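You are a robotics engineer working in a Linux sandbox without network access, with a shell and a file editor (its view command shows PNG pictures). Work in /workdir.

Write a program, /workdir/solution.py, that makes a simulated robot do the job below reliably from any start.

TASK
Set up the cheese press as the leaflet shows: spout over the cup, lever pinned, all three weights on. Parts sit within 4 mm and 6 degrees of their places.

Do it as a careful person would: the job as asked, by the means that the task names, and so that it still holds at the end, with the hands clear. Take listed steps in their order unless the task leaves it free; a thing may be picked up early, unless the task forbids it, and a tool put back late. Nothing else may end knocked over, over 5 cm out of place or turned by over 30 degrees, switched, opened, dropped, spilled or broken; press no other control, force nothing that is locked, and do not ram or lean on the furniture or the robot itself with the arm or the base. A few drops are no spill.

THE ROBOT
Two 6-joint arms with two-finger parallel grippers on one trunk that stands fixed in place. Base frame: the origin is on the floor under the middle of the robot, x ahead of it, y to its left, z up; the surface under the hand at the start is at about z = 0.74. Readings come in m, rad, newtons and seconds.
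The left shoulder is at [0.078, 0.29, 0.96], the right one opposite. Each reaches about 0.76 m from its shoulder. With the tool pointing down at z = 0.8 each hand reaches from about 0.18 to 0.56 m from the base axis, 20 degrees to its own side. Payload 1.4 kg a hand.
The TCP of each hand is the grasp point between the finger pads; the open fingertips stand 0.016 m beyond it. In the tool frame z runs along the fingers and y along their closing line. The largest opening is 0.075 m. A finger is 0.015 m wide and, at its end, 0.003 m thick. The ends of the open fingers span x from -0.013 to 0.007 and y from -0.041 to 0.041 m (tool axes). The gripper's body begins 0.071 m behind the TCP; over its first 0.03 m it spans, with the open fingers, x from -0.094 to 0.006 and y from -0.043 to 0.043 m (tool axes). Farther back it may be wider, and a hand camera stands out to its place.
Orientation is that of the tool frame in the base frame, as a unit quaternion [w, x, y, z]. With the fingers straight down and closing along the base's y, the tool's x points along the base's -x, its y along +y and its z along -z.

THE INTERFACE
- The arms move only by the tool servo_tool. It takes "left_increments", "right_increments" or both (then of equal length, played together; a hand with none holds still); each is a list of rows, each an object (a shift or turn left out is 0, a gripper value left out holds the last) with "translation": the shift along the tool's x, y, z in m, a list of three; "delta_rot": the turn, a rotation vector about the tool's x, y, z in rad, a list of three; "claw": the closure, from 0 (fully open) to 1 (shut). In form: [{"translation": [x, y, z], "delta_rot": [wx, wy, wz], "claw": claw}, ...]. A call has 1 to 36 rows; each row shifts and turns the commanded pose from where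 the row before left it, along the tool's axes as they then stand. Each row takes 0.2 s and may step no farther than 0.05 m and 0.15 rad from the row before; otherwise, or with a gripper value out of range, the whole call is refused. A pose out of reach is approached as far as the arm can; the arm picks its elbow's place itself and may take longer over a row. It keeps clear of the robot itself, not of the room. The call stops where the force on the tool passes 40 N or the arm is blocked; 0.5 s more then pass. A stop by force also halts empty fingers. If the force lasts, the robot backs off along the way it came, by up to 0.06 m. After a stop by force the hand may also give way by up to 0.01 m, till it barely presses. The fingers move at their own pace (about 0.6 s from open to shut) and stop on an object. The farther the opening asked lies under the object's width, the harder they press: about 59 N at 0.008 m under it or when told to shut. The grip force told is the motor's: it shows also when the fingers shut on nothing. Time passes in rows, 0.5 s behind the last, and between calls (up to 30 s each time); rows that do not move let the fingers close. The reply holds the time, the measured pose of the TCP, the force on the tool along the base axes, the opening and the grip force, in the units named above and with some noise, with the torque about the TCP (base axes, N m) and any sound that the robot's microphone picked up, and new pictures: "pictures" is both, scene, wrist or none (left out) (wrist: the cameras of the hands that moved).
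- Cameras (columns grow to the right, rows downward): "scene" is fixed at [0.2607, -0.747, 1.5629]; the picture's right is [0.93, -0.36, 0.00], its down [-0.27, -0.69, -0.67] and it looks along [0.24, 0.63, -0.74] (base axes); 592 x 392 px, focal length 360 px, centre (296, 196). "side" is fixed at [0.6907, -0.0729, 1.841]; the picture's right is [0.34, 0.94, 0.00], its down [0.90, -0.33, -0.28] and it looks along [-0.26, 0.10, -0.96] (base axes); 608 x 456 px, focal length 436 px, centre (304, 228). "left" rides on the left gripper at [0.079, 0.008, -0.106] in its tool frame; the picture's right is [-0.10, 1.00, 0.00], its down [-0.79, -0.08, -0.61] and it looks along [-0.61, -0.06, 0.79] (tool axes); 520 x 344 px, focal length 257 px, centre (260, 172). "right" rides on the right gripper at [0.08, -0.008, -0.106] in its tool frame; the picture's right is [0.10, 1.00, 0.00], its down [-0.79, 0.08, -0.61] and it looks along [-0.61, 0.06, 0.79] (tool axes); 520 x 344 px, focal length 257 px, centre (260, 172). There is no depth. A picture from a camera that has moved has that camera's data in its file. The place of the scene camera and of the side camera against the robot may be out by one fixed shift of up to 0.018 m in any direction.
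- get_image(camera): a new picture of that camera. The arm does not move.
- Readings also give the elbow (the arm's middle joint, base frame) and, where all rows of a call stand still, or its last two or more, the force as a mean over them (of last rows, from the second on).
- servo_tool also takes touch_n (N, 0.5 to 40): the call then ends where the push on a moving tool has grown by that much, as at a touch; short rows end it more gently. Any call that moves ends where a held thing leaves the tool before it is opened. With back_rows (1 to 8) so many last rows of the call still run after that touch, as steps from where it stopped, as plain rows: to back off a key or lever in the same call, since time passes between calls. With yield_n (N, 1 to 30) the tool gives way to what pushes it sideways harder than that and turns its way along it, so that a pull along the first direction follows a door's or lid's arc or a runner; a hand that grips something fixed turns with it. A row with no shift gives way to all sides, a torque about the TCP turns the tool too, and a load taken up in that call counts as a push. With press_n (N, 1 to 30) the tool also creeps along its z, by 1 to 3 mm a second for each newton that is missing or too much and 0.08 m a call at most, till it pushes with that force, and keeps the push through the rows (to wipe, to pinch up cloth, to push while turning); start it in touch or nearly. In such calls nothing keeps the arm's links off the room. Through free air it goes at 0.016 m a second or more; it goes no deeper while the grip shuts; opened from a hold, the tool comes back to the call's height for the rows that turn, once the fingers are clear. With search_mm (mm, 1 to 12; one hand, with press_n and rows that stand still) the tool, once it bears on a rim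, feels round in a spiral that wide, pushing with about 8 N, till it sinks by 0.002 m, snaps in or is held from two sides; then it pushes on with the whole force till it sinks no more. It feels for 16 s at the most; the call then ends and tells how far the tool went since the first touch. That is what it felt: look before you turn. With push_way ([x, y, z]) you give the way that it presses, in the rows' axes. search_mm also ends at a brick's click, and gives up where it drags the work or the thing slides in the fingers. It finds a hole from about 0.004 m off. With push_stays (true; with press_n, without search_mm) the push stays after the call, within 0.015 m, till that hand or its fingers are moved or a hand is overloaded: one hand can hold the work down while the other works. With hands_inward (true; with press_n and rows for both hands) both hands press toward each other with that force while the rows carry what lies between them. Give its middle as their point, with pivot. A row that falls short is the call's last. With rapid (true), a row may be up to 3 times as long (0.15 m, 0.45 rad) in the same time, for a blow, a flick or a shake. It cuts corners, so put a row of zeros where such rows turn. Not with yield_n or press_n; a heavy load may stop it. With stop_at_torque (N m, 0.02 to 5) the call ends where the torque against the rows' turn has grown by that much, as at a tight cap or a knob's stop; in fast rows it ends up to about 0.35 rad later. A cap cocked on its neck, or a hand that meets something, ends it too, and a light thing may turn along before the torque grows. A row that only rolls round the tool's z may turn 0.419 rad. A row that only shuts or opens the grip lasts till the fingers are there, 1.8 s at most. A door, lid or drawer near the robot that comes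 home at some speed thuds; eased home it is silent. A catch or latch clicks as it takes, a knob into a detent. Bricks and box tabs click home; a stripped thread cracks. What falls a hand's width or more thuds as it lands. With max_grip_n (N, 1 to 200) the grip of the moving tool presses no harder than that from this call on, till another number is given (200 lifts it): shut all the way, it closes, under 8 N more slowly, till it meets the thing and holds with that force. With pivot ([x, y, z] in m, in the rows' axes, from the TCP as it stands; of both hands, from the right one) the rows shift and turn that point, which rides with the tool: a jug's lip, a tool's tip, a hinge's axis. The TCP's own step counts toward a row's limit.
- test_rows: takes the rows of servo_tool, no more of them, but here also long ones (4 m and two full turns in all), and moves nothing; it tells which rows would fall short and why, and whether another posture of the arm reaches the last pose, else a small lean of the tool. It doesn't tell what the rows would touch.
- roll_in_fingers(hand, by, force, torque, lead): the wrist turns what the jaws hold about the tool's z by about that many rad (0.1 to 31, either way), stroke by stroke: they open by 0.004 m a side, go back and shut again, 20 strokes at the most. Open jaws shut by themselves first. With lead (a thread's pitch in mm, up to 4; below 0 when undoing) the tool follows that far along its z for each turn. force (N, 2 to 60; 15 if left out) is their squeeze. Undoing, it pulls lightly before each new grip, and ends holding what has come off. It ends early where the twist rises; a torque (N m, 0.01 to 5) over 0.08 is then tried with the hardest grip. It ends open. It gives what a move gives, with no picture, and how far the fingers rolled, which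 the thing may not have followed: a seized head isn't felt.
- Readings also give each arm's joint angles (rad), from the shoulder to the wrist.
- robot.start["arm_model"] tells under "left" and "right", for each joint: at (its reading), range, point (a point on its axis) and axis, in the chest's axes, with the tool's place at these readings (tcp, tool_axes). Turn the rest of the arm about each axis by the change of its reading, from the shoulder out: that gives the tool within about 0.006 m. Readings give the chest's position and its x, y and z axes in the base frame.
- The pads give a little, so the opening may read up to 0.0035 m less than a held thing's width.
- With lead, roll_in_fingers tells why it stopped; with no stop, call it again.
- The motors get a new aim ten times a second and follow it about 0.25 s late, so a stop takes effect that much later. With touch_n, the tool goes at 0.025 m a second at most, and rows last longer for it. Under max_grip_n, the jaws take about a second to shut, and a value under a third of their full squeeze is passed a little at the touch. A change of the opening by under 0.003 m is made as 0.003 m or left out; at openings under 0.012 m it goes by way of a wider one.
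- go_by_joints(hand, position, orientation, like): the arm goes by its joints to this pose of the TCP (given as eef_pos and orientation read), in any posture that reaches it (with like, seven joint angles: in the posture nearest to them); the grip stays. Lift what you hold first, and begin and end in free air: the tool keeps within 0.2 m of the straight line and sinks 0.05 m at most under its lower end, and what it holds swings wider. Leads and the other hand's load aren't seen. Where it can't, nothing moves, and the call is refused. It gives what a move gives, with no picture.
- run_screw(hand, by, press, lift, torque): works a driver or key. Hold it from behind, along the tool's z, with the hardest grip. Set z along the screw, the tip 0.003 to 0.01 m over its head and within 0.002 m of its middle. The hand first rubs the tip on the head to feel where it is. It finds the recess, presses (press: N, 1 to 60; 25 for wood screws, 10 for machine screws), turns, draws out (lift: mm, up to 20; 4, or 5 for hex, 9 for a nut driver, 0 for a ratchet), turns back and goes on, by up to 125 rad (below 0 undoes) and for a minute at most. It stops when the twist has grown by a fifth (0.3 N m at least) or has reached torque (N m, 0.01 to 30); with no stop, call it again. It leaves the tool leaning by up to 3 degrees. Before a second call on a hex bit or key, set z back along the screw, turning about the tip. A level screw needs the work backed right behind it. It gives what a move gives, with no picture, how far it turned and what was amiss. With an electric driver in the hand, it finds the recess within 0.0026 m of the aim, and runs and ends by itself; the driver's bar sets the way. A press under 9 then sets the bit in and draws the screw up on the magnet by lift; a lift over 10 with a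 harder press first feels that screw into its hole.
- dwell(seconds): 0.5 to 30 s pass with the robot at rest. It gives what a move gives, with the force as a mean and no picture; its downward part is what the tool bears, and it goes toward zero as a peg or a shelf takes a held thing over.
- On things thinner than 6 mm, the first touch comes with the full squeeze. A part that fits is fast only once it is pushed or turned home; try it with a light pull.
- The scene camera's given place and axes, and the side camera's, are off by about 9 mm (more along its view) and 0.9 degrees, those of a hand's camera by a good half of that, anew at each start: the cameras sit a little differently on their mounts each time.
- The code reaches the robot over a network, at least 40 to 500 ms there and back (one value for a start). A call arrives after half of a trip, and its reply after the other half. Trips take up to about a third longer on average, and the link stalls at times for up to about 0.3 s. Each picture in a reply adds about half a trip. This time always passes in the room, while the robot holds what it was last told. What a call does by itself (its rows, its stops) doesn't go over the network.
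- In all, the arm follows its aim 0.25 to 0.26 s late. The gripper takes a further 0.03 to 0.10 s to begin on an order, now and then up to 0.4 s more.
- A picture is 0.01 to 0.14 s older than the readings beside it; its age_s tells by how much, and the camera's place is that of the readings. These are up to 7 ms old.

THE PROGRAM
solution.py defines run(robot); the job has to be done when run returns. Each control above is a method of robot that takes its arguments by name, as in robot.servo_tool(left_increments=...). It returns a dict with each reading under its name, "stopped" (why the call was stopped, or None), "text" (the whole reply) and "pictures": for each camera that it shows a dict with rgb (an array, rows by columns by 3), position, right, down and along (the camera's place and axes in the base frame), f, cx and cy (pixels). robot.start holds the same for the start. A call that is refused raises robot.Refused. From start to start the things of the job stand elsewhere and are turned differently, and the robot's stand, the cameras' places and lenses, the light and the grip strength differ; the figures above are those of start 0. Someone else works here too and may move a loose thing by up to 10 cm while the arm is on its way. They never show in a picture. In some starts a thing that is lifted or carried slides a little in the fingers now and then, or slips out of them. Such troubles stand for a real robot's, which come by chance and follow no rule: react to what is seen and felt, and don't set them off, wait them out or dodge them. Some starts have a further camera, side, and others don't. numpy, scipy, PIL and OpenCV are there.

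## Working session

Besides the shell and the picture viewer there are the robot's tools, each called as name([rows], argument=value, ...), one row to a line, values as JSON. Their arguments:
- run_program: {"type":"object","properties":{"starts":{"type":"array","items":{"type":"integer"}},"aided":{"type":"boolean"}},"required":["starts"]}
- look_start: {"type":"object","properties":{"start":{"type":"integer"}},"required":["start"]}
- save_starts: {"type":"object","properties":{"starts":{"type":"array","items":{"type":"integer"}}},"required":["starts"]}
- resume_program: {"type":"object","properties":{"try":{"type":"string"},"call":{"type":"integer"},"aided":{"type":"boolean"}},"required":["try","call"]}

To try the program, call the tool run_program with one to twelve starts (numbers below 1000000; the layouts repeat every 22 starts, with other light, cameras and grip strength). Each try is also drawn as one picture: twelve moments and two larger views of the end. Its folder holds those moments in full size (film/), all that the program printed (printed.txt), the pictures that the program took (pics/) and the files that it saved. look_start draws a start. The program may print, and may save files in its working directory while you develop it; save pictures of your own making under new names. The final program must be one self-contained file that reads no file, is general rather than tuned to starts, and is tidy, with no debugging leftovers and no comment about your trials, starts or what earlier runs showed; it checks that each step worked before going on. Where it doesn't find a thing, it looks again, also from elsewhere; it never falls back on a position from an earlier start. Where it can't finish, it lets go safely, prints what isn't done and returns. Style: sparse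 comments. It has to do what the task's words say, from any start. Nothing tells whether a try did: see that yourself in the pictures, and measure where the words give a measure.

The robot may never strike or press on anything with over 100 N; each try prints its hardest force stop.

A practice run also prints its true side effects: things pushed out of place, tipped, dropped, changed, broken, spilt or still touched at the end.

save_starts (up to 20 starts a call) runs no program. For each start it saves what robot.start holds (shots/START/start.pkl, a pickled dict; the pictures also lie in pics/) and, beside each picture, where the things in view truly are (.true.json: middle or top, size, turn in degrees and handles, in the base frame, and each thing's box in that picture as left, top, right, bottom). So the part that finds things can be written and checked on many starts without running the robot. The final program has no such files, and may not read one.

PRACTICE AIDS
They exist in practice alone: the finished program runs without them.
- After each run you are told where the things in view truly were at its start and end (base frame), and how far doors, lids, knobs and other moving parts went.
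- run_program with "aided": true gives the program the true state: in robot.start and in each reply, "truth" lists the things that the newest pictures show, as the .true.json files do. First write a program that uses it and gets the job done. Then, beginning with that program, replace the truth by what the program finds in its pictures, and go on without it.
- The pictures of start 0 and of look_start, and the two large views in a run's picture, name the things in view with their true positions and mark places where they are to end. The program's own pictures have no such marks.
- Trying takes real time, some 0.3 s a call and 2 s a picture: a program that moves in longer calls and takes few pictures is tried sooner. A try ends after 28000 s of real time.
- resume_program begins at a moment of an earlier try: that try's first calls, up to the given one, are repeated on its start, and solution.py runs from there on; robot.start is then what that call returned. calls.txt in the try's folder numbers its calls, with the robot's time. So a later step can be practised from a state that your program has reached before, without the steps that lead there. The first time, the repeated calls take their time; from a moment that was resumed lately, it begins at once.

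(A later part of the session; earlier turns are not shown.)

```bash
cd /workdir && cat src/j_job.py
```

```text
# ------------------------------------------------------------------ the job

class Step:
    """Where a part belongs on its support, how deep it goes in and with how much play; in mm and degrees."""

    def __init__(self, name, support, at, depth, play, marks=((0, 0, 0),), way=-Z, lean=0, watched=False, squeeze=200):
        self.name, self.support, self.at, self.way = name, support, shift(*at), way
        self.depth, self.play, self.marks = depth * MM, play * MM, np.array(marks) * MM
        self.lean, self.watched, self.squeeze = lean * DEG, watched, squeeze


STEPS = [
    Step('cup', 'base', (0, -113, 5.5), 4.2, 2.0, squeeze=14),
    Step('pan', 'base', (0, 0, 48), 7, 1.3),
    Step('mold', 'pan', (0, 0, 4.5), 4.5, 1.3),
    Step('follower', 'mold', (0, 0, 37.3), 21.5, 2),
    Step('post', 'base', (90, 0, 26), 22, 1.5, [(0, -17, 0), (0, 17, 0)], lean=6.5, watched=True),
    Step('bar', 'base', (0, 0, 140), 68, 1.5, [(-90, 0, 0), (90, 0, 0)], watched=True),
    Step('plunger', 'bar', (0, 0, -16.5), 34.5, 1.5, [(-10, 0, 0), (10, 0, 0)], lean=6.5),
    Step('lever', 'base', (56, 0, 177), 31, 1.5, [(-146, 0, 0), (34, 0, 0)], watched=True),
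    Step('pin', 'base', (-90, -8, 187), 42, 1.2, [(0, 33, 0)], Y),
    Step('spindle', 'lever', (145, 0, 1), 19, 1.2, lean=9, watched=True),
    *[Step(f'weight {n + 1}', 'spindle', (0, 0, 22 + 15 * n), 58 - 15 * n, 1.8) for n in range(3)]]
HOVER, LIFT = 0.022, 0.045 * UP
LEVER = Step('lever', 'base', (56, 0, 177), 0, 0, [(-146, 0, 10)])


class Fit:
    """A held part on its way into its place."""

    stride, nudging = 11 * MM, 2.5

    def __init__(self, job, thing, step, berth):
        self.job, self.thing, self.step, self.berth = job, thing, step, berth
        self.arm, self.other = thing.holder, job.world.other(thing.holder)
        self.support, self.watched = job.world.things[step.support], False
        self.turn = thing.turns[turn_of(inv(berth.grip @ thing.local) @ thing.turns).argmin()]
        self.axes = job.seat(step)[:3, :3]
        self.way = self.axes @ step.way

    def target(self, gap, offset=EYE):
        return self.job.seat(self.step, gap) @ offset @ self.turn @ inv(self.thing.local)

    @property
    def marks(self):
        return apply(self.thing.local @ inv(self.turn), self.step.marks)

    @property
    def gap(self):
        return -(apply(inv(self.job.seat(self.step)) @ self.arm.tool, self.marks) - self.step.marks).mean(0) @ self.step.way

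    def line_up(self, gap, within, most, offset=EYE):
        weights = np.eye(3) - 0.75 * bool(gap) * np.outer(self.way, self.way)
        self.job.bring(self.arm, self.target(gap, offset), within, self.marks, most, weights)

    def move(self, gap, offset=EYE, push=0.0, sideways=np.zeros(3)):
        return {self.arm: (self.target(gap, offset), push * self.way + self.axes @ sideways, self.marks.mean(0))}

    def observe(self):
        """Looks at the part and its support; tells whether the part was seen."""
        lever = self.job.world.things['lever']
        self.support.unsettle((0.15, 0.15, 0.05), (0.02, 0.02, 0.05))
        if self.thing.kind in ('spindle', 'weight'):
            lever.loosen(spread(0.1, (0.3, 0.3, 0.05)), lever.pose @ shift(-100, 0, 10))
        wanted = [self.support] + [self.other.held] * bool(self.other.held)
        seen = self.job.watch_load(self.arm, *wanted)
        return self.watched and self.thing in self.job.look(self.other, self.thing, *wanted) or seen

    def tip_in(self):
        """Leans the part so that a corner dips into the hole, and slides it against the far walls."""
        depth, arm = self.step.depth, self.arm
        sides = unit(grid((-1, 1), (-1, 1), (0,)))
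        leans = nudge(np.c_[0 * sides, np.cross(Z, sides) * self.step.lean])
        Q = arm.solve(self.target(depth, leans))
        k = np.argmin(np.minimum(strain(Q) + crowding(Room(arm).clearance(Q)), 50) + arm.world.random.random(4))
        start = pose(-sides[k] * (1.8 * MM + 0.1 * np.abs(self.step.marks).max())) @ leans[k]
        self.line_up(depth + 6 * MM, MM, 4, start)
        self.job.shove([self.move(depth - 4 * MM, start), self.move(depth - 2 * MM, start, 2)])
        self.job.shove([self.move(depth - 2 * MM, leans[k], 2, 4 * sides[k]),
                        self.move(depth - 5 * MM, between(EYE, leans[k], 2)[0], 3)])
        return self.gap < depth - 3 * MM

    def sway(self, gap, push, side):
        """A move that swings the part's tip to one side, about the mouth of the hole."""
        step = self.step
        mouth = pose(step.marks.mean(0) - step.way * max(step.depth - gap, 0))
        swing = nudge(np.r_[0, 0, 0, np.cross(step.way, side) * 1.5 * DEG])
        return self.move(gap, mouth @ swing @ inv(mouth), push, self.nudging * side)

    def press(self, push, wiggle=False):
        gap, across = self.gap - np.sign(push) * 2 * MM, np.cross(self.step.way, X)
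        angles = self.arm.world.random.uniform(0, 7) + 1.05 * np.arange(8 * wiggle)
        moves = [self.sway(gap, push, math.cos(a) * across + math.sin(a) * X) for a in angles]
        self.job.shove(moves + [self.sway(gap, push, 0 * X)], 0.006)
        self.job.shove([self.move(self.gap - np.sign(push) * MM)], 0.006)

    def slide(self, goal):
        """Moves the part in or out, pressing and wiggling where it sticks; tells whether it got to that gap."""
        sign, stalls = np.sign(self.gap - goal), 0
        for _ in range(24):
            before, lead = self.gap, self.arm.lead
            left = sign * (before - goal)
            if left < 2.5 * MM or stalls > 4:
                break
            if stalls:
                self.press(sign * max(stalls, 2), stalls > 1)
                stalls = 0 if sign * (before - self.gap) > 1.5 * MM else stalls + 1
            else:
                stride = min(self.stride, max(6 * MM, left - 3 * MM), left + 2 * MM)
                self.job.glide(self.arm, self.target(before - sign * stride), 0.5, 4 * MM)
                if sign * (before - self.gap) < 0.4 * stride:
                    self.arm.lead, stalls = lead, 1
        return left < 2.5 * MM

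    def sink(self):
        home = self.slide(0)
        if home:
            self.press(1.5)
        return home

    def prepare(self, again):
        if self.step.watched or again:
            self.watched |= self.job.spot(self.other, self.thing, self.step, self.job.seat(self.step, self.step.depth) @ self.turn)

    def enter(self):
        step = self.step
        self.line_up(step.depth + 9 * MM, 2 * MM, 2)
        if not self.observe():
            self.job.unsure = True
            raise Trouble('it is not seen in the hand')
        lead = self.arm.lead
        if not step.lean:
            self.line_up(step.depth + 4 * MM, 0.5 * step.play, 5)
        if not step.lean or self.tip_in():
            self.sink()
        for last in (False, True):
            self.arm.lead = lead
            self.job.glide(self.arm, self.arm.tool, 0)
            self.observe()
            if last or not 3 * MM < self.gap < step.depth - 3 * MM or not self.sink():
                return self.gap < 3 * MM

    def withdraw(self):
        """Draws the part out again, or leaves it where it is stuck."""
        with suppress(Trouble):
            if self.slide(self.step.depth + 6 * MM):
                return self.job.glide(self.arm, self.target(self.step.depth + HOVER), 0.3, 0.008)
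        self.job.set_free(self.arm, self.berth, self.job.world.base)
        raise Trouble('it is stuck')

    def run(self):
        job = self.job
        job.travel(self.arm, self.arm.solve(self.target(self.step.depth + HOVER)))
        seen = self.observe()
        for attempt in range(4):
            try:
                self.prepare(attempt or not seen)
                if self.enter():
                    break
            except Trouble:
                if not self.arm.emptied and self.gap < self.step.depth + 3 * MM:
                    self.withdraw()
                raise
            self.withdraw()
        else:
            raise Trouble('it does not go in')
        job.set_free(self.arm, self.berth, self.support)
        for arm in (self.arm, self.other)[:1 + self.watched]:
            job.look(arm, self.thing, self.support)


class PinFit(Fit):
    """The other hand holds the lever level until the pin has passed through it."""

    stride, nudging = 8 * MM, 1.5

    def prepare(self, again):
        job, lever = self.job, self.job.world.things['lever']
        if not lever.holder:
            grips, room = grips_for(lever), Room(self.other, [lever], self.arm.solve(self.target(0)))
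            fits = berths(self.other, lever, lever.pose, grips, 0.01 * UP, room=room)
            cost = fits.cost + 6 * np.abs(fits.grip[:, 0, 3] + 0.1)
            if np.isinf(cost.min()):
                raise Trouble('the lever cannot be held')
            job.take(self.other, lever, some(fits, cost.argmin()), 200)
        self.lever, self.watched = Fit(job, lever, LEVER, self.other.berth), True
        for _ in range(2):
            self.observe()
            self.lever.line_up(0, 0.7 * MM, 3)

    def sway(self, gap, push, side):
        move, hole = super().sway(gap, push, side), LEVER.marks[0]
        if self.other.held and gap < 36 * MM:
            seesaw = shift(-56) @ rot(1, side[2] * 2.5 * MM / (-0.056 - hole[0])) @ shift(56)
            move.update(self.lever.move(0, shift(3 * side[0]) @ seesaw))
        return move

    def sink(self):
        if self.other.held:
            if not self.slide(19 * MM):
                return False
            self.job.set_free(self.other, self.other.berth, self.job.world.base)
            self.other.world.things['lever'].fitted = True
        return super().sink()


class Job(Pilot):
    unsure, shunned, reason = False, (), 'it would not stay'

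    def seat(self, step, gap=0.0):
        T = self.world.things[step.support].pose @ pose(-gap * step.way) @ step.at
        if step.support in ('pan', 'mold'):
            T = pose(np.r_[self.world.base.pose[:2, 3] - T[:2, 3], 0] / 2) @ T
        return T

    def misfit(self, thing, step):
        """How far, and by what angle, a part is from its place."""
        off = inv(self.seat(step)) @ thing.pose
        axis = 1 if thing.kind == 'pin' else 2
        turn = math.acos(min(off[axis, axis], 1)) if len(thing.turns) > 2 else turn_of(off @ thing.turns).min()
        centre = np.zeros(3) if thing.kind == 'pan' else thing.shape.middle
        return norm(apply(off, centre) - centre), turn

    def in_place(self, thing, step, within=3.5 * MM):
        far, turn = self.misfit(thing, step)
        return far < within + 4 * MM * (thing.kind == 'lever') and turn < 5 * DEG

    def take(self, arm, thing, berth, squeeze):
        """Goes round a thing, watching it on the way, and grips it; a hand that holds it lets go."""
        def target(gap):
            return thing.pose @ pose(gap * berth.way) @ berth.grip

        planned, seen, giver = target(0), False, thing.holder
        self.shunned += planned,
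        self.travel(arm, arm.solve(target(STANDOFF)), berth.opening)
        for gap, within in ((0.02, 3 * MM), (0, 1.3 * MM)):
            seen |= thing in self.look(arm, thing)
            off = twist_of(inv(planned) @ target(0))
            if not thing.known or norm(off[:3]) > 7 * MM or norm(off[3:]) > 9 * DEG:
                if gap == 0:
                    self.glide(arm, pose(planned[:3, :3] @ inv(berth.grip)[:3, :3] @ berth.way * STANDOFF) @ planned)
                self.shunned = ()
                raise Trouble('it has moved')
            if not seen:
                thing.known = bool(thing.holder)
                raise Trouble('it is not to be seen')
            self.bring(arm, target(gap), within)
        self.grip(arm, 0, max_grip_n=squeeze)
        T = thing.pose
        if not -5.5 * MM < arm.width - berth.width < 4 * MM:
            self.let_go(arm, berth, T)
            thing.unsettle(5, 5)
            raise Trouble('the grip is amiss')
        if giver:
            self.grip(giver, giver.berth.opening, max_grip_n=200)
            giver.held = None
        self.hold(arm, thing, berth)
        self.shunned = ()
        if giver:
            self.let_go(giver, giver.berth, T)

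    def hold(self, arm, thing, berth):
        """Takes in that the thing is now centred between this hand's fingers."""
        thing.attach(arm)
        thing.local = thing.local @ berth.grip @ inv(berth.held)
        thing.loosen(spread((1, 2.5, 1), (2.5, 2, 2.5)), arm.tool)
        A = adjoint(berth.held)
        slack_y = 1.5 if berth.width < 6 * MM else 0.4
        self.world.assume(thing, arm, arm.tool @ inv(berth.held), A @ spread((8, slack_y, 8), (3 * slack_y, 20, 3 * slack_y)) @ A.T)
        arm.held, arm.gripped, arm.berth, thing.fitted = thing, arm.width, berth, False

    def let_go(self, arm, berth, T):
        """Opens the fingers and draws them back from a thing at the pose T."""
        self.grip(arm, berth.opening, max_grip_n=200)
        self.glide(arm, pose(T[:3, :3] @ berth.way * STANDOFF) @ arm.tool)

    def watch_load(self, arm, *others):
        """Tells whether the held thing is seen."""
        thing = arm.held
        if arm.emptied:
            raise Trouble('it has slipped out')
        return thing in self.look(arm, thing, self.world.base, *others) or regain(self.views[-1], thing)

    def spot(self, arm, thing, step, T):
        """Brings the free hand's camera to where it best sees the part meet its support."""
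        world, worker = self.world, thing.holder
        support, marks = world.things[step.support], apply(T, step.marks)
        lateral = np.eye(3) - np.outer(*[support.pose[:3, :3] @ step.way] * 2)

        def information(eye):
            total = []
            for mark in marks:
                doubt = 0
                for each in (thing, support):
                    sight = eye.sight(each.shape, each.pose, eye.screens(each), 200)
                    A = sight.rates(np.zeros(6))[2][:, :3] @ each.pose[:3, :3].T * MM
                    weight = sight.weight * np.exp(-(norm(apply(each.pose, sight.rows[:, 0]) - mark, axis=1) / 0.045) ** 2)
                    doubt = doubt + np.linalg.inv(A.T @ (A * weight[:, None]) + 0.01 * np.eye(3))
                total.append(np.linalg.inv(doubt))
            return np.array(total)

        own = information(Eye(world, worker, worker.tool, worker.width)) + 0.5 * np.eye(3)
        path = worker.solve(np.array([self.seat(step, gap) for gap in (0, step.depth / 2)]) @ inv(self.seat(step)) @ T @ inv(thing.local))
        path = path[slack(path) > 0]
        beads = body_beads(worker.frames(path), WIDEST).reshape(-1, 3)
        return self.view_from(
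            arm, viewpoints(arm, marks, 0.15, 0.34),
            lambda eye, _: 1 / np.trace(lateral @ np.linalg.inv(own + information(eye)).sum(0)),
            (beads, np.tile(RADII, len(path))) if len(path) else None)

    def set_free(self, arm, berth, parent=None):
        thing, arm.held = arm.held, None
        T = arm.tool @ inv(berth.grip)
        self.glide(arm, arm.tool, 0)
        thing.attach(parent)
        thing.unsettle(1, 1.5)
        self.let_go(arm, berth, T)

    def put_down(self, arm, thing, T, berth):
        """Sets the held thing on the table at the pose T."""
        turn = berth.grip @ thing.local
        self.travel(arm, arm.solve(shift(z=35) @ T @ berth.grip))
        self.watch_load(arm)
        self.bring(arm, shift(z=8) @ T @ turn @ inv(thing.local), 2 * MM)
        self.glide(arm, shift(z=-6) @ T @ turn @ inv(thing.local), 0, 4 * MM)
        self.set_free(arm, berth)
        lay_down(thing, 2)
        thing.known = thing in self.look(arm, thing)

    def hand_over(self, giver, thing, move, squeeze):
        self.travel(giver, giver.solve(move.at @ inv(thing.local)))
        self.watch_load(giver)
        giver.berth = move.berth
        self.take(self.world.other(giver), thing, move.second, squeeze)

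    def advance(self, thing, step, aside):
        """Makes the next move that brings a part nearer to its place, or aside; tells whether it has got there."""
        world, seat = self.world, self.seat(step)
        carry = -(seat[:3, :3] @ step.way) * (step.depth + HOVER)
        lodged = world.things[step.support].fitted or step.support == 'base'
        lift = carry if lodged and norm(thing.pose[:3, 3] - seat[:3, 3]) < step.depth + 0.01 else LIFT
        fitters = [] if aside or self.unsure else [world.left] if thing.kind == 'pin' else world.arms
        move = plan(thing, seat, carry, lift, fitters, self.shunned)
        arm = move.arm
        self.park(world.other(arm))
        if not thing.holder:
            self.take(arm, thing, move.first, step.squeeze)
            self.glide(arm, pose(lift) @ arm.tool, 0.5, 0.01)
            self.watch_load(arm)
        elif move.kind == 'relay':
            self.put_down(arm, thing, move.at, move.berth)
            self.unsure = False
            return aside
        elif move.kind == 'handover':
            self.hand_over(arm, thing, move, step.squeeze)
        else:
            (PinFit if thing.kind == 'pin' else Fit)(self, thing, step, move.berth).run()
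            thing.fitted = self.in_place(thing, step)
            if not thing.fitted:
                raise Trouble('it is not in its place')
            level = self.seat(step) @ thing.turns[turn_of(inv(thing.pose) @ self.seat(step) @ thing.turns).argmin()]
            if thing.kind not in ('pin', 'lever', 'spindle'):
                world.assume(thing, thing.parent, level, spread((step.play / MM,) * 2 + (1,), (0.5, 0.5, 90)))
        return thing.fitted

    def mount(self, step, aside=False):
        """Brings a part to its place, or out of the way, whatever happens to it meanwhile."""
        thing, troubles, self.shunned = self.world.things[step.name], 0, ()
        for _ in range(24):
            try:
                for needed in (self.world.base, thing):
                    if not needed.known:
                        self.seek(needed, needed.middle if needed.middle[2] > 0.7 else None)
                if self.advance(thing, step, aside):
                    return True
            except Trouble as trouble:
                self.recover(thing, trouble)
                troubles += 1
            if troubles > (2 if aside and not thing.holder else 9):
                break
        return False

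    def recover(self, thing, trouble):
        self.reason = trouble
        for arm in self.world.arms:
            held = arm.held
            if held and arm.emptied:
                held.attach(None)
                arm.held, held.known, self.unsure = None, False, False
            elif held and held is not thing:
                with suppress(Trouble):
                    self.set_free(arm, arm.berth, self.world.base)
                held.fitted = True

    def loose(self):
        return [(step, thing) for step in STEPS for thing in [self.world.things[step.name]] if thing.known and not thing.fitted]

    def clear_the_way(self):
        """Lays aside the parts that the growing press would put out of reach."""
        world, places, built, gone = self.world, {'base': self.world.base.pose}, [], []

        def effort(thing, *imagined):
            costs = []
            for arm in world.arms:
                room = Room(arm, [thing] + gone * bool(imagined), world.other(arm).home)
                room.shapes += imagined
                grips, first = pickups(arm, thing, LIFT, room=room)
                costs.append((grips.costs + first.cost).min())
            return min(costs)

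        for step in STEPS:
            thing = world.things[step.name]
            if built and thing.known and not thing.fitted and norm(thing.middle - world.base.middle) < 0.36:
                if effort(thing, *built) > effort(thing) + 3:
                    self.mount(step, True)
            places[step.name] = places[step.support] @ step.at
            built.append((thing.shape, places[step.name]))
            gone.append(thing)

    def unburden(self, thing):
        """Lays aside what lies on a part."""
        for step, other in self.loose():
            if thing.known and other is not thing:
                P = apply(pose(np.outer((0.3, 0.6, 1), LIFT)) @ thing.pose, thing.shape.probes)
                if gaps_to(other.shape, other.pose, P, 0).min() < 0:
                    self.mount(step, True)

    def inspect(self):
        """Looks the press over with both hands; a part that is not in its place counts as loose again."""
        world, steps = self.world, [step for step in STEPS if self.world.things[step.name].fitted]
        unseen = [world.things[step.name] for step in steps]

        def rate(eye, _):
            return sum(min(eye.sight(t.shape, t.pose, eye.screens(t), 40).weight.sum(), 200) ** 0.5 for t in unseen)

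        for thing in unseen:
            thing.unsettle(0.3, 0.2)
        for arm in world.arms * 2:
            if unseen:
                self.park(world.other(arm))
                if self.view_from(arm, viewpoints(arm, [t.middle for t in unseen], 0.22, 0.36), rate, most=30):
                    seen = self.look(arm, world.base, *unseen)
                    unseen = [thing for thing in unseen if thing not in seen]
        for step in steps:
            thing = world.things[step.name]
            thing.known = thing not in unseen
            thing.fitted = thing.known and self.in_place(thing, step, 5 * MM)

    def assemble(self):
        things = [self.world.things[step.name] for step in STEPS]
        self.clear_the_way()
        for _ in range(3):
            for n, (step, thing) in enumerate(zip(STEPS, things)):
                if not thing.fitted:
                    if n and any(later.fitted for later in things[n:]):
                        raise Trouble(f'the {step.name} has shifted')
                    self.unburden(thing)
                    if not self.mount(step):
                        raise Trouble(f'{step.name}: {self.reason}')
            self.inspect()
            if all(thing.fitted for thing in things):
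                return

    def finish(self):
        """Lays down whatever is still held and takes the hands away."""
        for step in STEPS:
            if self.world.things[step.name].holder:
                self.mount(step, True)
        for arm in self.world.arms * 2:
            with suppress(Trouble):
                if arm.held:
                    self.set_free(arm, arm.berth)
                self.park(arm)


def run(robot):
    job = Job(robot)
    try:
        job.survey()
        job.assemble()
    except Trouble as trouble:
        print('Stopped:', trouble)
    job.finish()
    missing = [step.name for step in STEPS if not job.world.things[step.name].fitted]
    print('Not done: ' + ', '.join(missing) if missing else 'The press is set up.')
```

```bash
cd /workdir && cat src/a_geometry.py src/c_world.py src/d_body.py
```

```text
"""Assembles the cheese press with two arms, guided by the hand cameras."""
import functools
import itertools
import math
from collections import namedtuple
from contextlib import suppress

import cv2
import numpy as np
from scipy.linalg import block_diag
from scipy.sparse.csgraph import dijkstra
from scipy.spatial import ConvexHull
from scipy.spatial.distance import cdist
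from scipy.spatial.transform import Rotation

MM = 1e-3
DEG = math.pi / 180
TABLE = 0.74
UP = np.array([0.0, 0.0, 1.0])
EYE = np.eye(4)
norm = np.linalg.norm


class Trouble(Exception):
    """A step did not work out."""


# ---------------------------------------------------------------- geometry

def rot(axis, angle):
    """Poses that turn about a coordinate axis; angle may be an array."""
    angle = np.asarray(angle, float)
    T = np.zeros(angle.shape + (4, 4))
    a, b = (axis + 1) % 3, (axis + 2) % 3
    T[..., axis, axis] = T[..., 3, 3] = 1
    T[..., a, a] = T[..., b, b] = np.cos(angle)
    T[..., b, a] = np.sin(angle)
    T[..., a, b] = -T[..., b, a]
    return T


def pose(p=(0, 0, 0), R=None):
    p = np.asarray(p, float)
    R = np.eye(3) if R is None else R
    T = np.zeros(np.broadcast_shapes(p.shape[:-1], R.shape[:-2]) + (4, 4))
    T[..., :3, :3], T[..., :3, 3], T[..., 3, 3] = R, p, 1
    return T


def shift(x=0.0, y=0.0, z=0.0):
    return pose((x * MM, y * MM, z * MM))


def inv(T):
    R = np.swapaxes(T[..., :3, :3], -1, -2)
    return pose(-(R @ T[..., :3, 3:])[..., 0], R)


def apply(T, P):
    if T.ndim == 2:
        return P @ T[:3, :3].T + T[:3, 3]
    return P @ np.swapaxes(T[..., :3, :3], -1, -2) + T[..., None, :3, 3]


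def nudge(twist):
    twist = np.asarray(twist, float)
    return pose(twist[..., :3], Rotation.from_rotvec(twist[..., 3:].copy()).as_matrix())


def twist_of(T):
    return np.concatenate([T[..., :3, 3], Rotation.from_matrix(T[..., :3, :3].copy()).as_rotvec()], -1)


def turn_of(T):
    return np.arccos(np.clip((T[..., 0, 0] + T[..., 1, 1] + T[..., 2, 2] - 1) / 2, -1, 1))


def skew(v):
    K = np.zeros(np.shape(v)[:-1] + (3, 3))
    K[..., 0, 1], K[..., 0, 2], K[..., 1, 2] = -v[..., 2], v[..., 1], -v[..., 0]
    return K - np.swapaxes(K, -1, -2)


def adjoint(T):
    A = np.zeros((6, 6))
    A[:3, :3] = A[3:, 3:] = T[:3, :3]
    A[:3, 3:] = skew(T[:3, 3]) @ T[:3, :3]
    return A


def unit(v):
    return v / (norm(v, axis=-1, keepdims=True) + 1e-12)


def grid(*axes):
    return np.stack(np.meshgrid(*axes, indexing='ij'), -1).reshape(-1, len(axes)).astype(float)


def between(A, B, n):
    """Poses on the straight way from A to B, without A."""
    return A @ nudge(np.outer(np.arange(1, n + 1) / n, twist_of(inv(A) @ B)))


# -------------------------------------------------------------- kinematics

HALF = math.pi / 2
LOW = np.array([-2.583, -1.536, 0.24, -1.536, 0.035, -2.059])
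HIGH = np.array([3.019, 2.059, 3.054, 1.536, 3.107, 2.059])
UPPER, FORE, BEND, DROP = 0.264, math.hypot(0.245, 0.06), math.atan2(0.245, 0.06), 0.074
DOWN = rot(1, math.pi)
FLANGE = DOWN @ shift(44, 0, 166.3)


def heading(yaw, pitch, roll=0.0):
    """A tool pointing down, pitched forward and yawed, then rolled about its fingers; in degrees."""
    return rot(2, yaw * DEG) @ rot(1, -pitch * DEG) @ DOWN @ rot(2, roll * DEG)


def chain(side, q):
    """The six link frames and the tool frame."""
    q = np.moveaxis(np.asarray(q, float), -1, 0)
    steps = [(shift(60, -300 * side, 960), rot(2, side * q[0])), (shift(20), rot(1, q[1])),
             (shift(z=264), rot(1, q[2] - HALF)), (shift(245, 0, 60), rot(1, q[3] - HALF)),
             (shift(z=-74), rot(0, -side * (q[4] - HALF))), (EYE, rot(2, -side * q[5]))]
    frames, T = [], EYE
    for offset, turn in steps:
        T = T @ offset @ turn
        frames.append(T)
    return frames + [T @ FLANGE]


def joints_for(side, T):
    """Inverse kinematics; toward a pose that is too far away, the arm is all but stretched."""
    W = T @ inv(FLANGE)
    w = W[..., :3, 3] - [0.06, -0.3 * side, 0.96]
    azimuth = np.arctan2(w[..., 1], w[..., 0])
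    M = rot(2, -azimuth)[..., :3, :3] @ W[..., :3, :3]
    sway = np.arcsin(np.clip(-M[..., 1, 2], -1, 1))
    pitch = np.arctan2(M[..., 0, 2], M[..., 2, 2])
    roll = np.arctan2(M[..., 1, 0], M[..., 1, 1])
    r = np.hypot(w[..., 0], w[..., 1]) - 0.02 + DROP * np.sin(pitch)
    z = w[..., 2] + DROP * np.cos(pitch)
    k = np.clip((r * r + z * z - UPPER ** 2 - FORE ** 2) / (2 * UPPER * FORE), -0.99, 0.9982)
    fold = np.arccos(k)
    shoulder = np.arctan2(r, z) - np.arctan2(FORE * np.sin(fold), UPPER + FORE * k)
    elbow = fold - BEND + HALF
    return np.stack([side * azimuth, shoulder, elbow, pitch - shoulder - elbow + math.pi,
                     HALF - side * sway, -side * roll], -1)


def hinges(side):
    return zip((2, 1, 1, 1, 0, 2), (side, 1, 1, 1, -side, -side))


def jacobian(side, frames):
    """Twist of the tool, in its own frame, for each joint."""
    back = inv(frames[6])
    return np.stack([sign * adjoint(back @ T)[:, 3 + axis] for T, (axis, sign) in zip(frames, hinges(side))], 1)


def twisting(side, frames, force, point, link=6):
    """The torque that a force at a point of some link puts on each joint."""
    at = frames[link][..., :3, :] @ np.r_[point, 1]
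    return np.stack([(j <= link) * sign * (np.cross(at - T[..., :3, 3], force) * T[..., :3, axis]).sum(-1)
                     for j, (T, (axis, sign)) in enumerate(zip(frames, hinges(side)))], -1)


def slack(q):
    """Distance from the nearest joint limit or singular posture."""
    room = np.minimum(q - LOW, HIGH - q) - [0, 0, 0.1, 0, 0.2, 0]
    ahead = UPPER * np.sin(q[..., 1]) - FORE * np.cos(q[..., 1] + q[..., 2] + BEND) + DROP * np.sin(q[..., 1:4].sum(-1))
    return np.nan_to_num(np.minimum(room.min(-1), 5 * (ahead - 0.03)), nan=-1.0)


# ----------------------------- one Kalman filter over both arms and all things

def spread(mm, degrees):
    return np.diag(np.r_[np.broadcast_to(mm, 3) * MM, np.broadcast_to(degrees, 3) * DEG] ** 2)


class Frame:
    """A pose that rides on a parent frame; six states hold its error."""

    def __init__(self, world, local, cov, parent=None):
        self.world, self.local, self.parent = world, local, parent
        self.slot = world.reserve(cov)
        world.frames.append(self)

    @property
    def pose(self):
        return self.parent.pose @ self.local if self.parent else self.local

    def sway(self):
        """Twist of this frame for each state of the filter."""
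        J = adjoint(inv(self.local)) @ self.parent.sway() if self.parent else np.zeros((6, len(self.world.cov)))
        J[:, self.slot] += np.eye(6)
        return J

    def sway_against(self, other):
        return self.sway() - adjoint(inv(self.pose) @ other.pose) @ other.sway() if other else self.sway()

    def doubt(self, other=None):
        J = self.sway_against(other)
        return J @ self.world.cov @ J.T

    def correct(self, step):
        self.local = self.local @ nudge(step[self.slot])

    def remap(self, J):
        F = np.eye(J.shape[1])
        F[self.slot] = J
        self.world.cov = F @ self.world.cov @ F.T

    def loosen(self, cov, axes=None):
        """Allows for a motion, given along the axes of another pose."""
        if axes is not None:
            A = adjoint(inv(self.pose) @ axes)
            cov = A @ cov @ A.T
        self.world.cov[self.slot, self.slot] += cov

    def attach(self, parent):
        self.remap(self.sway_against(parent))
        self.local, self.parent = inv(parent.pose) @ self.pose if parent else self.pose, parent

    def reset(self, local, cov, parent=None):
        self.world.cov[self.slot] = self.world.cov[:, self.slot] = 0
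        self.world.cov[self.slot, self.slot] = cov
        self.local, self.parent = local, parent


class Thing(Frame):
    def __init__(self, world, name, kind):
        super().__init__(world, EYE, spread(1, 1))
        self.name, self.kind, self.shape = name, kind, SHAPES[kind]
        self.known = self.fitted = False
        self.share = None
        self.turns = rot(1 if kind == 'pin' else 2, np.linspace(0, 2 * math.pi, SYMMETRY.get(kind, 1), endpoint=False))

    @property
    def middle(self):
        return apply(self.pose, self.shape.middle)

    @property
    def holder(self):
        return self.parent if isinstance(self.parent, Arm) else None

    def unsettle(self, mm, degrees):
        self.loosen(spread(mm, degrees), pose(self.middle))


LINK_MASSES = [(1, (0, 0, 0.13), 1.3), (2, (0.12, 0, 0.055), 1.0), (3, (0.02, 0, -0.05), 0.85), (6, (-0.04, 0, -0.1), 0.6)]
PLAYING, PLAY = [0, 4], np.array([0.14, 0.09]) * DEG
STIFFNESS = np.array([80, 80, 80, 10, 10, 10])
FRICTION, TURNABOUT = np.array([1, 7, 3, 2, 1, 1]) * 1e-3, 0.016
DRIFT = spread(0.85, 0.14)


class Arm(Frame):
    """The true tool frame: joint offsets, backlash, sag, a shifted and leaning foot, and a drifting rest."""

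    def __init__(self, world, name, start):
        super().__init__(world, EYE, DRIFT)
        self.name, self.side = name, 1 if name == 'right' else -1
        self.play, self.drag, self.held, self.q = np.zeros(2), np.zeros(6), None, None
        frames = chain(self.side, np.delete(start[name + '_joint angles'], 2))
        self.foot, self.rest = pose(frames[0][:3, 3]), self.torques(frames)
        self.errors = np.r_[np.zeros(6), PLAY * 0.75, 0.8e-3, 0.4e-3, 4e-3, 0, 0, 0, 0, -0.5 * DEG, 0]
        L = np.diag(np.r_[np.array([0.5, 0.6, 0.9, 3.8, 2.2, 3.8]) * DEG, PLAY / 3, 0.4e-3, 1.2e-3, 3e-3,
                          [6 * MM] * 3, 0.3 * DEG, 0.5 * DEG, 0])
        L[11:14, :6] = -frames[6][:3, :3] @ jacobian(self.side, frames)[:3] @ L[:6, :6]
        self.error_slot = world.reserve(L @ L.T)
        self.read(start)
        self.command, self.lead = self.reading, np.zeros(6)
        self.home = joints_for(self.side, pose((0.29, -0.44 * self.side, 1.03)) @ heading(0, 10))
        picture = start['pictures'][name]
        axes = Rotation.from_matrix(np.c_[picture['right'], picture['down'], picture['along']]).as_matrix()
        mount = inv(chain(self.side, self.q)[6]) @ pose(picture['position'], axes)
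        self.camera = Frame(world, mount, spread((3.5, 3.5, 6.5), 0.35), self)
        self.lens = picture['f'], np.array([picture['cx'], picture['cy']]) - 0.5, np.array(picture['rgb'].shape[1::-1])
        logs = np.log(cv2.blur(picture['rgb'], (7, 7))[::4, ::4].reshape(-1, 3) + 4.0)
        green = logs[:, 1] - np.maximum(logs[:, 0], logs[:, 2] + 0.1)
        self.table = np.median(logs[green > np.percentile(green, 85)], 0).astype(np.float32)

    def read(self, reply, passed=()):
        q = np.delete(reply[self.name + '_joint angles'], 2)
        frames = chain(self.side, q)
        w, x, y, z = reply[self.name + '_orientation']
        told = pose(reply[self.name + '_eef_pos'], Rotation.from_quat([x, y, z, w]).as_matrix())
        trust = np.array([3.5] * 3 + [0.7] * 3)
        J = jacobian(self.side, frames) * trust[:, None]
        q = q + np.linalg.solve(J.T @ J + np.eye(6), J.T @ (trust * twist_of(inv(frames[6]) @ told)))
        if self.q is not None:
            self.travel([np.where(np.abs(p - q) > 0.012, p, np.nan) for p in passed] + [q])
        self.q, self.width = q, reply[self.name + '_width']
        self.reading = chain(self.side, q)[6]
        self.refresh()

    def travel(self, path):
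        last, length = self.q, 0.0
        for q in path:
            q = np.where(np.isnan(q), last, q)
            self.play = np.clip(self.play - (q - last)[PLAYING] / PLAY, -1, 1)
            self.drag = np.clip(self.drag + (q - last) / TURNABOUT, -1, 1)
            last, length = q, length + norm(q - last)
        keep = math.exp(-length / 1.5)
        self.local = nudge(keep * twist_of(self.local))
        self.world.cov[self.slot] *= keep
        self.world.cov[:, self.slot] *= keep
        self.loosen((1 - keep ** 2) * DRIFT + spread(0.12, 0.03))

    def load(self, frames):
        """The torques that bear the held thing."""
        if not self.held:
            return np.zeros(6)
        return twisting(self.side, frames, 9.81 * MASS[self.held.kind] * UP, apply(self.held.local, self.held.shape.centre))

    def torques(self, frames):
        """Gravity's torque on the three joints that bear most of it."""
        own = sum(twisting(self.side, frames, -9.81 * mass * UP, at, link) for link, at, mass in LINK_MASSES)
        return (own - self.load(frames))[1:4]

    def aim(self, q, force=np.zeros(3), point=np.zeros(3)):
        """The poses to command so that the soft joints come to the postures q, bear the load and push with a force."""
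        frames, drags = chain(self.side, q), [self.drag]
        for step in np.diff(np.vstack([self.q, q]), axis=0):
            drags.append(np.clip(drags[-1] + step / TURNABOUT, -1, 1))
        torques = self.load(frames) + twisting(self.side, frames, force, point)
        return chain(self.side, q + torques / STIFFNESS + FRICTION * np.reshape(drags[1:], q.shape))[6]

    def refresh(self):
        self.gains = np.eye(6, 11)
        self.gains[PLAYING, [6, 7]] = self.play
        self.gains[[1, 2, 3], [8, 9, 10]] = self.torques(chain(self.side, self.q)) - self.rest
        self.offset = self.gains @ self.errors[:11]
        self.lean = self.foot @ nudge(self.errors[11:]) @ inv(self.foot)
        self.links = self.frames(self.q)
        self.tool = self.links[6] @ self.local

    def frames(self, q):
        return [self.lean @ T for T in chain(self.side, q + self.offset)]

    def solve(self, T):
        """Joint readings at which the tool truly stands at T."""
        return joints_for(self.side, inv(self.lean) @ T @ inv(self.local)) - self.offset

    @property
    def emptied(self):
        return self.width < max(self.gripped - 6 * MM, self.gripped / 2)

    @property
    def parked(self):
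        return np.abs(self.q - self.home).max() < 0.1

    @property
    def pose(self):
        return self.tool

    def sway(self):
        J = super().sway()
        J[:, self.error_slot] = np.c_[jacobian(self.side, self.links) @ self.gains, adjoint(inv(self.tool) @ self.foot)]
        return J

    def correct(self, step):
        super().correct(step)
        self.errors = self.errors + step[self.error_slot]
        self.refresh()


MASS = {'cup': 0.02, 'pan': 0.08, 'mold': 0.14, 'follower': 0.05, 'post': 0.09, 'bar': 0.09, 'plunger': 0.02,
        'lever': 0.05, 'pin': 0.04, 'spindle': 0.04, 'weight': 0.2}
SYMMETRY = {'cup': 24, 'mold': 24, 'follower': 24, 'post': 2, 'bar': 2, 'plunger': 2, 'pin': 6, 'spindle': 24, 'weight': 24}
NAMES = ['base', 'leaflet', 'rack', 'cup', 'pan', 'mold', 'follower', 'post', 'bar', 'plunger', 'lever', 'pin', 'spindle',
         'weight 1', 'weight 2', 'weight 3']


class World:
    def __init__(self, start):
        self.cov, self.frames = np.zeros((0, 0)), []
        self.left, self.right = self.arms = [Arm(self, name, start) for name in ('left', 'right')]
        self.things = {name: Thing(self, name, name.split()[0]) for name in NAMES}
        self.base = self.things['base']
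        self.random, self.top = np.random.default_rng(0), None

    def reserve(self, cov):
        n = len(self.cov)
        self.cov = np.pad(self.cov, (0, len(cov)))
        self.cov[n:, n:] = cov
        return slice(n, len(self.cov))

    def known(self):
        return [thing for thing in self.things.values() if thing.known]

    def other(self, arm):
        return self.left if arm is self.right else self.right

    def learn(self, frame, other, information, gradient):
        """Takes in a measurement of the frame's twist against another frame, or against the room."""
        def relative():
            return inv(other.pose) @ frame.pose if other else frame.pose

        before, total = relative(), np.zeros(len(self.cov))
        for _ in range(4):
            J = frame.sway_against(other)
            across = self.cov @ J.T
            gain = across @ np.linalg.inv(np.eye(6) + information @ J @ across)
            step = gain @ (gradient - information @ (twist_of(inv(before) @ relative()) - J @ total)) - total
            total += step
            for each in self.frames:
                each.correct(step)
            if np.abs(step).max() < 0.004:
                break
        self.cov = self.cov - gain @ information @ across.T
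        self.cov = (self.cov + self.cov.T) / 2

    def assume(self, frame, other, T, cov):
        """Takes in that the frame stands at the pose T, as nearly as cov says in its own axes."""
        information = np.linalg.inv(cov)
        self.learn(frame, other, information, information @ twist_of(inv(frame.pose) @ T))


# ------------------------------------------- the robot's own room, as spheres

def beads(a, b, radius, n):
    return np.c_[np.linspace(a, b, n), np.full(n, radius)] * MM


FINGER = Shape(Block([(7, 0, 15), (-8, 0, 13.5), (7, 2, 14), (8, 6.3, -15), (8, 0, -15), (-28, 0, -15)], BLACK),
               Block([(8, 6.3, -15), (8, 0, -15), (-28, 0, -15), (9.5, 19.5, -51), (9.5, 19.5, -71), (9.5, 0, -71),
                      (-66, 0, -71), (-66, 19.5, -71)], BLACK), box((-94, 9), (-36, 20), (-95, -70), BLACK))
FINGER_OUTLINE = np.array([(-40, 0, -35), (-7.9, 0, 13.2), (5.2, 0, 14.7), (6.9, 2.1, 13.4), (8, 6.3, -15.1),
                           (9.7, 19.5, -51.1)]) * MM
FINGER_BEADS = np.concatenate([beads((front - r, r, z), (back + r, r, z), r, n) for z, r, front, back, n in [
    (14.5, 1.5, 6, -11, 5), (10.5, 2, 7.5, -13, 5), (5.5, 2.5, 7.5, -14, 5), (0, 3, 7.5, -18, 5), (-6, 4, 8, -23, 5),
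    (-13, 5, 8, -29, 5), (-22, 6.5, 9, -36, 5), (-32, 8, 9, -45, 5), (-44, 10.5, 10, -56, 4), (-58, 13, 10, -80, 5)]])
HAND_BEADS = np.concatenate([beads((-10, y, -86), (-78, y, -86), 21, 4) for y in (-28, 0, 28)] + [
    beads((-44, 0, -112), (-44, 0, -166), 42, 3), beads((10, 0, -122), (55, 0, -116), 15, 3),
    beads((82, -7, -109), (82, 7, -109), 19, 2)])
ARM_BEADS = [(1, beads((0, 0, 60), (0, 0, 264), 46, 5)), (2, beads((20, 0, 50), (245, 0, 60), 42, 6)),
             (3, beads((0, 0, -10), (35, 0, -74), 44, 3))]
SHELF = Shape(box((-110, 160), 435, (785, 880), DARK), rod(45, (0, 1700), DARK, shift(-40)))
HAND = np.r_[FINGER_BEADS, FINGER_BEADS * [1, -1, 1, 1], HAND_BEADS]
SPREADING = np.outer(np.repeat((0.5, -0.5, 0), (len(FINGER_BEADS), len(FINGER_BEADS), len(HAND_BEADS))), (0, 1, 0))
RADII = np.concatenate([b[:, 3] for _, b in ARM_BEADS] + [HAND[:, 3]])
LINKS, WIDEST = len(RADII) - len(HAND), 0.075


def hand_beads(T, width):
    return apply(T, HAND[:, :3] + np.multiply.outer(width, SPREADING))


def body_beads(frames, width):
    """Centres of the spheres of a whole arm; those of the links come first."""
    return np.concatenate([apply(frames[link], b[:, :3]) for link, b in ARM_BEADS] + [hand_beads(frames[6], width)], -2)


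def finger_poses(T, width):
    return [T @ np.diag([1.0, side, 1, 1]) @ pose((0, width / 2, 0)) for side in (1, -1)]
```

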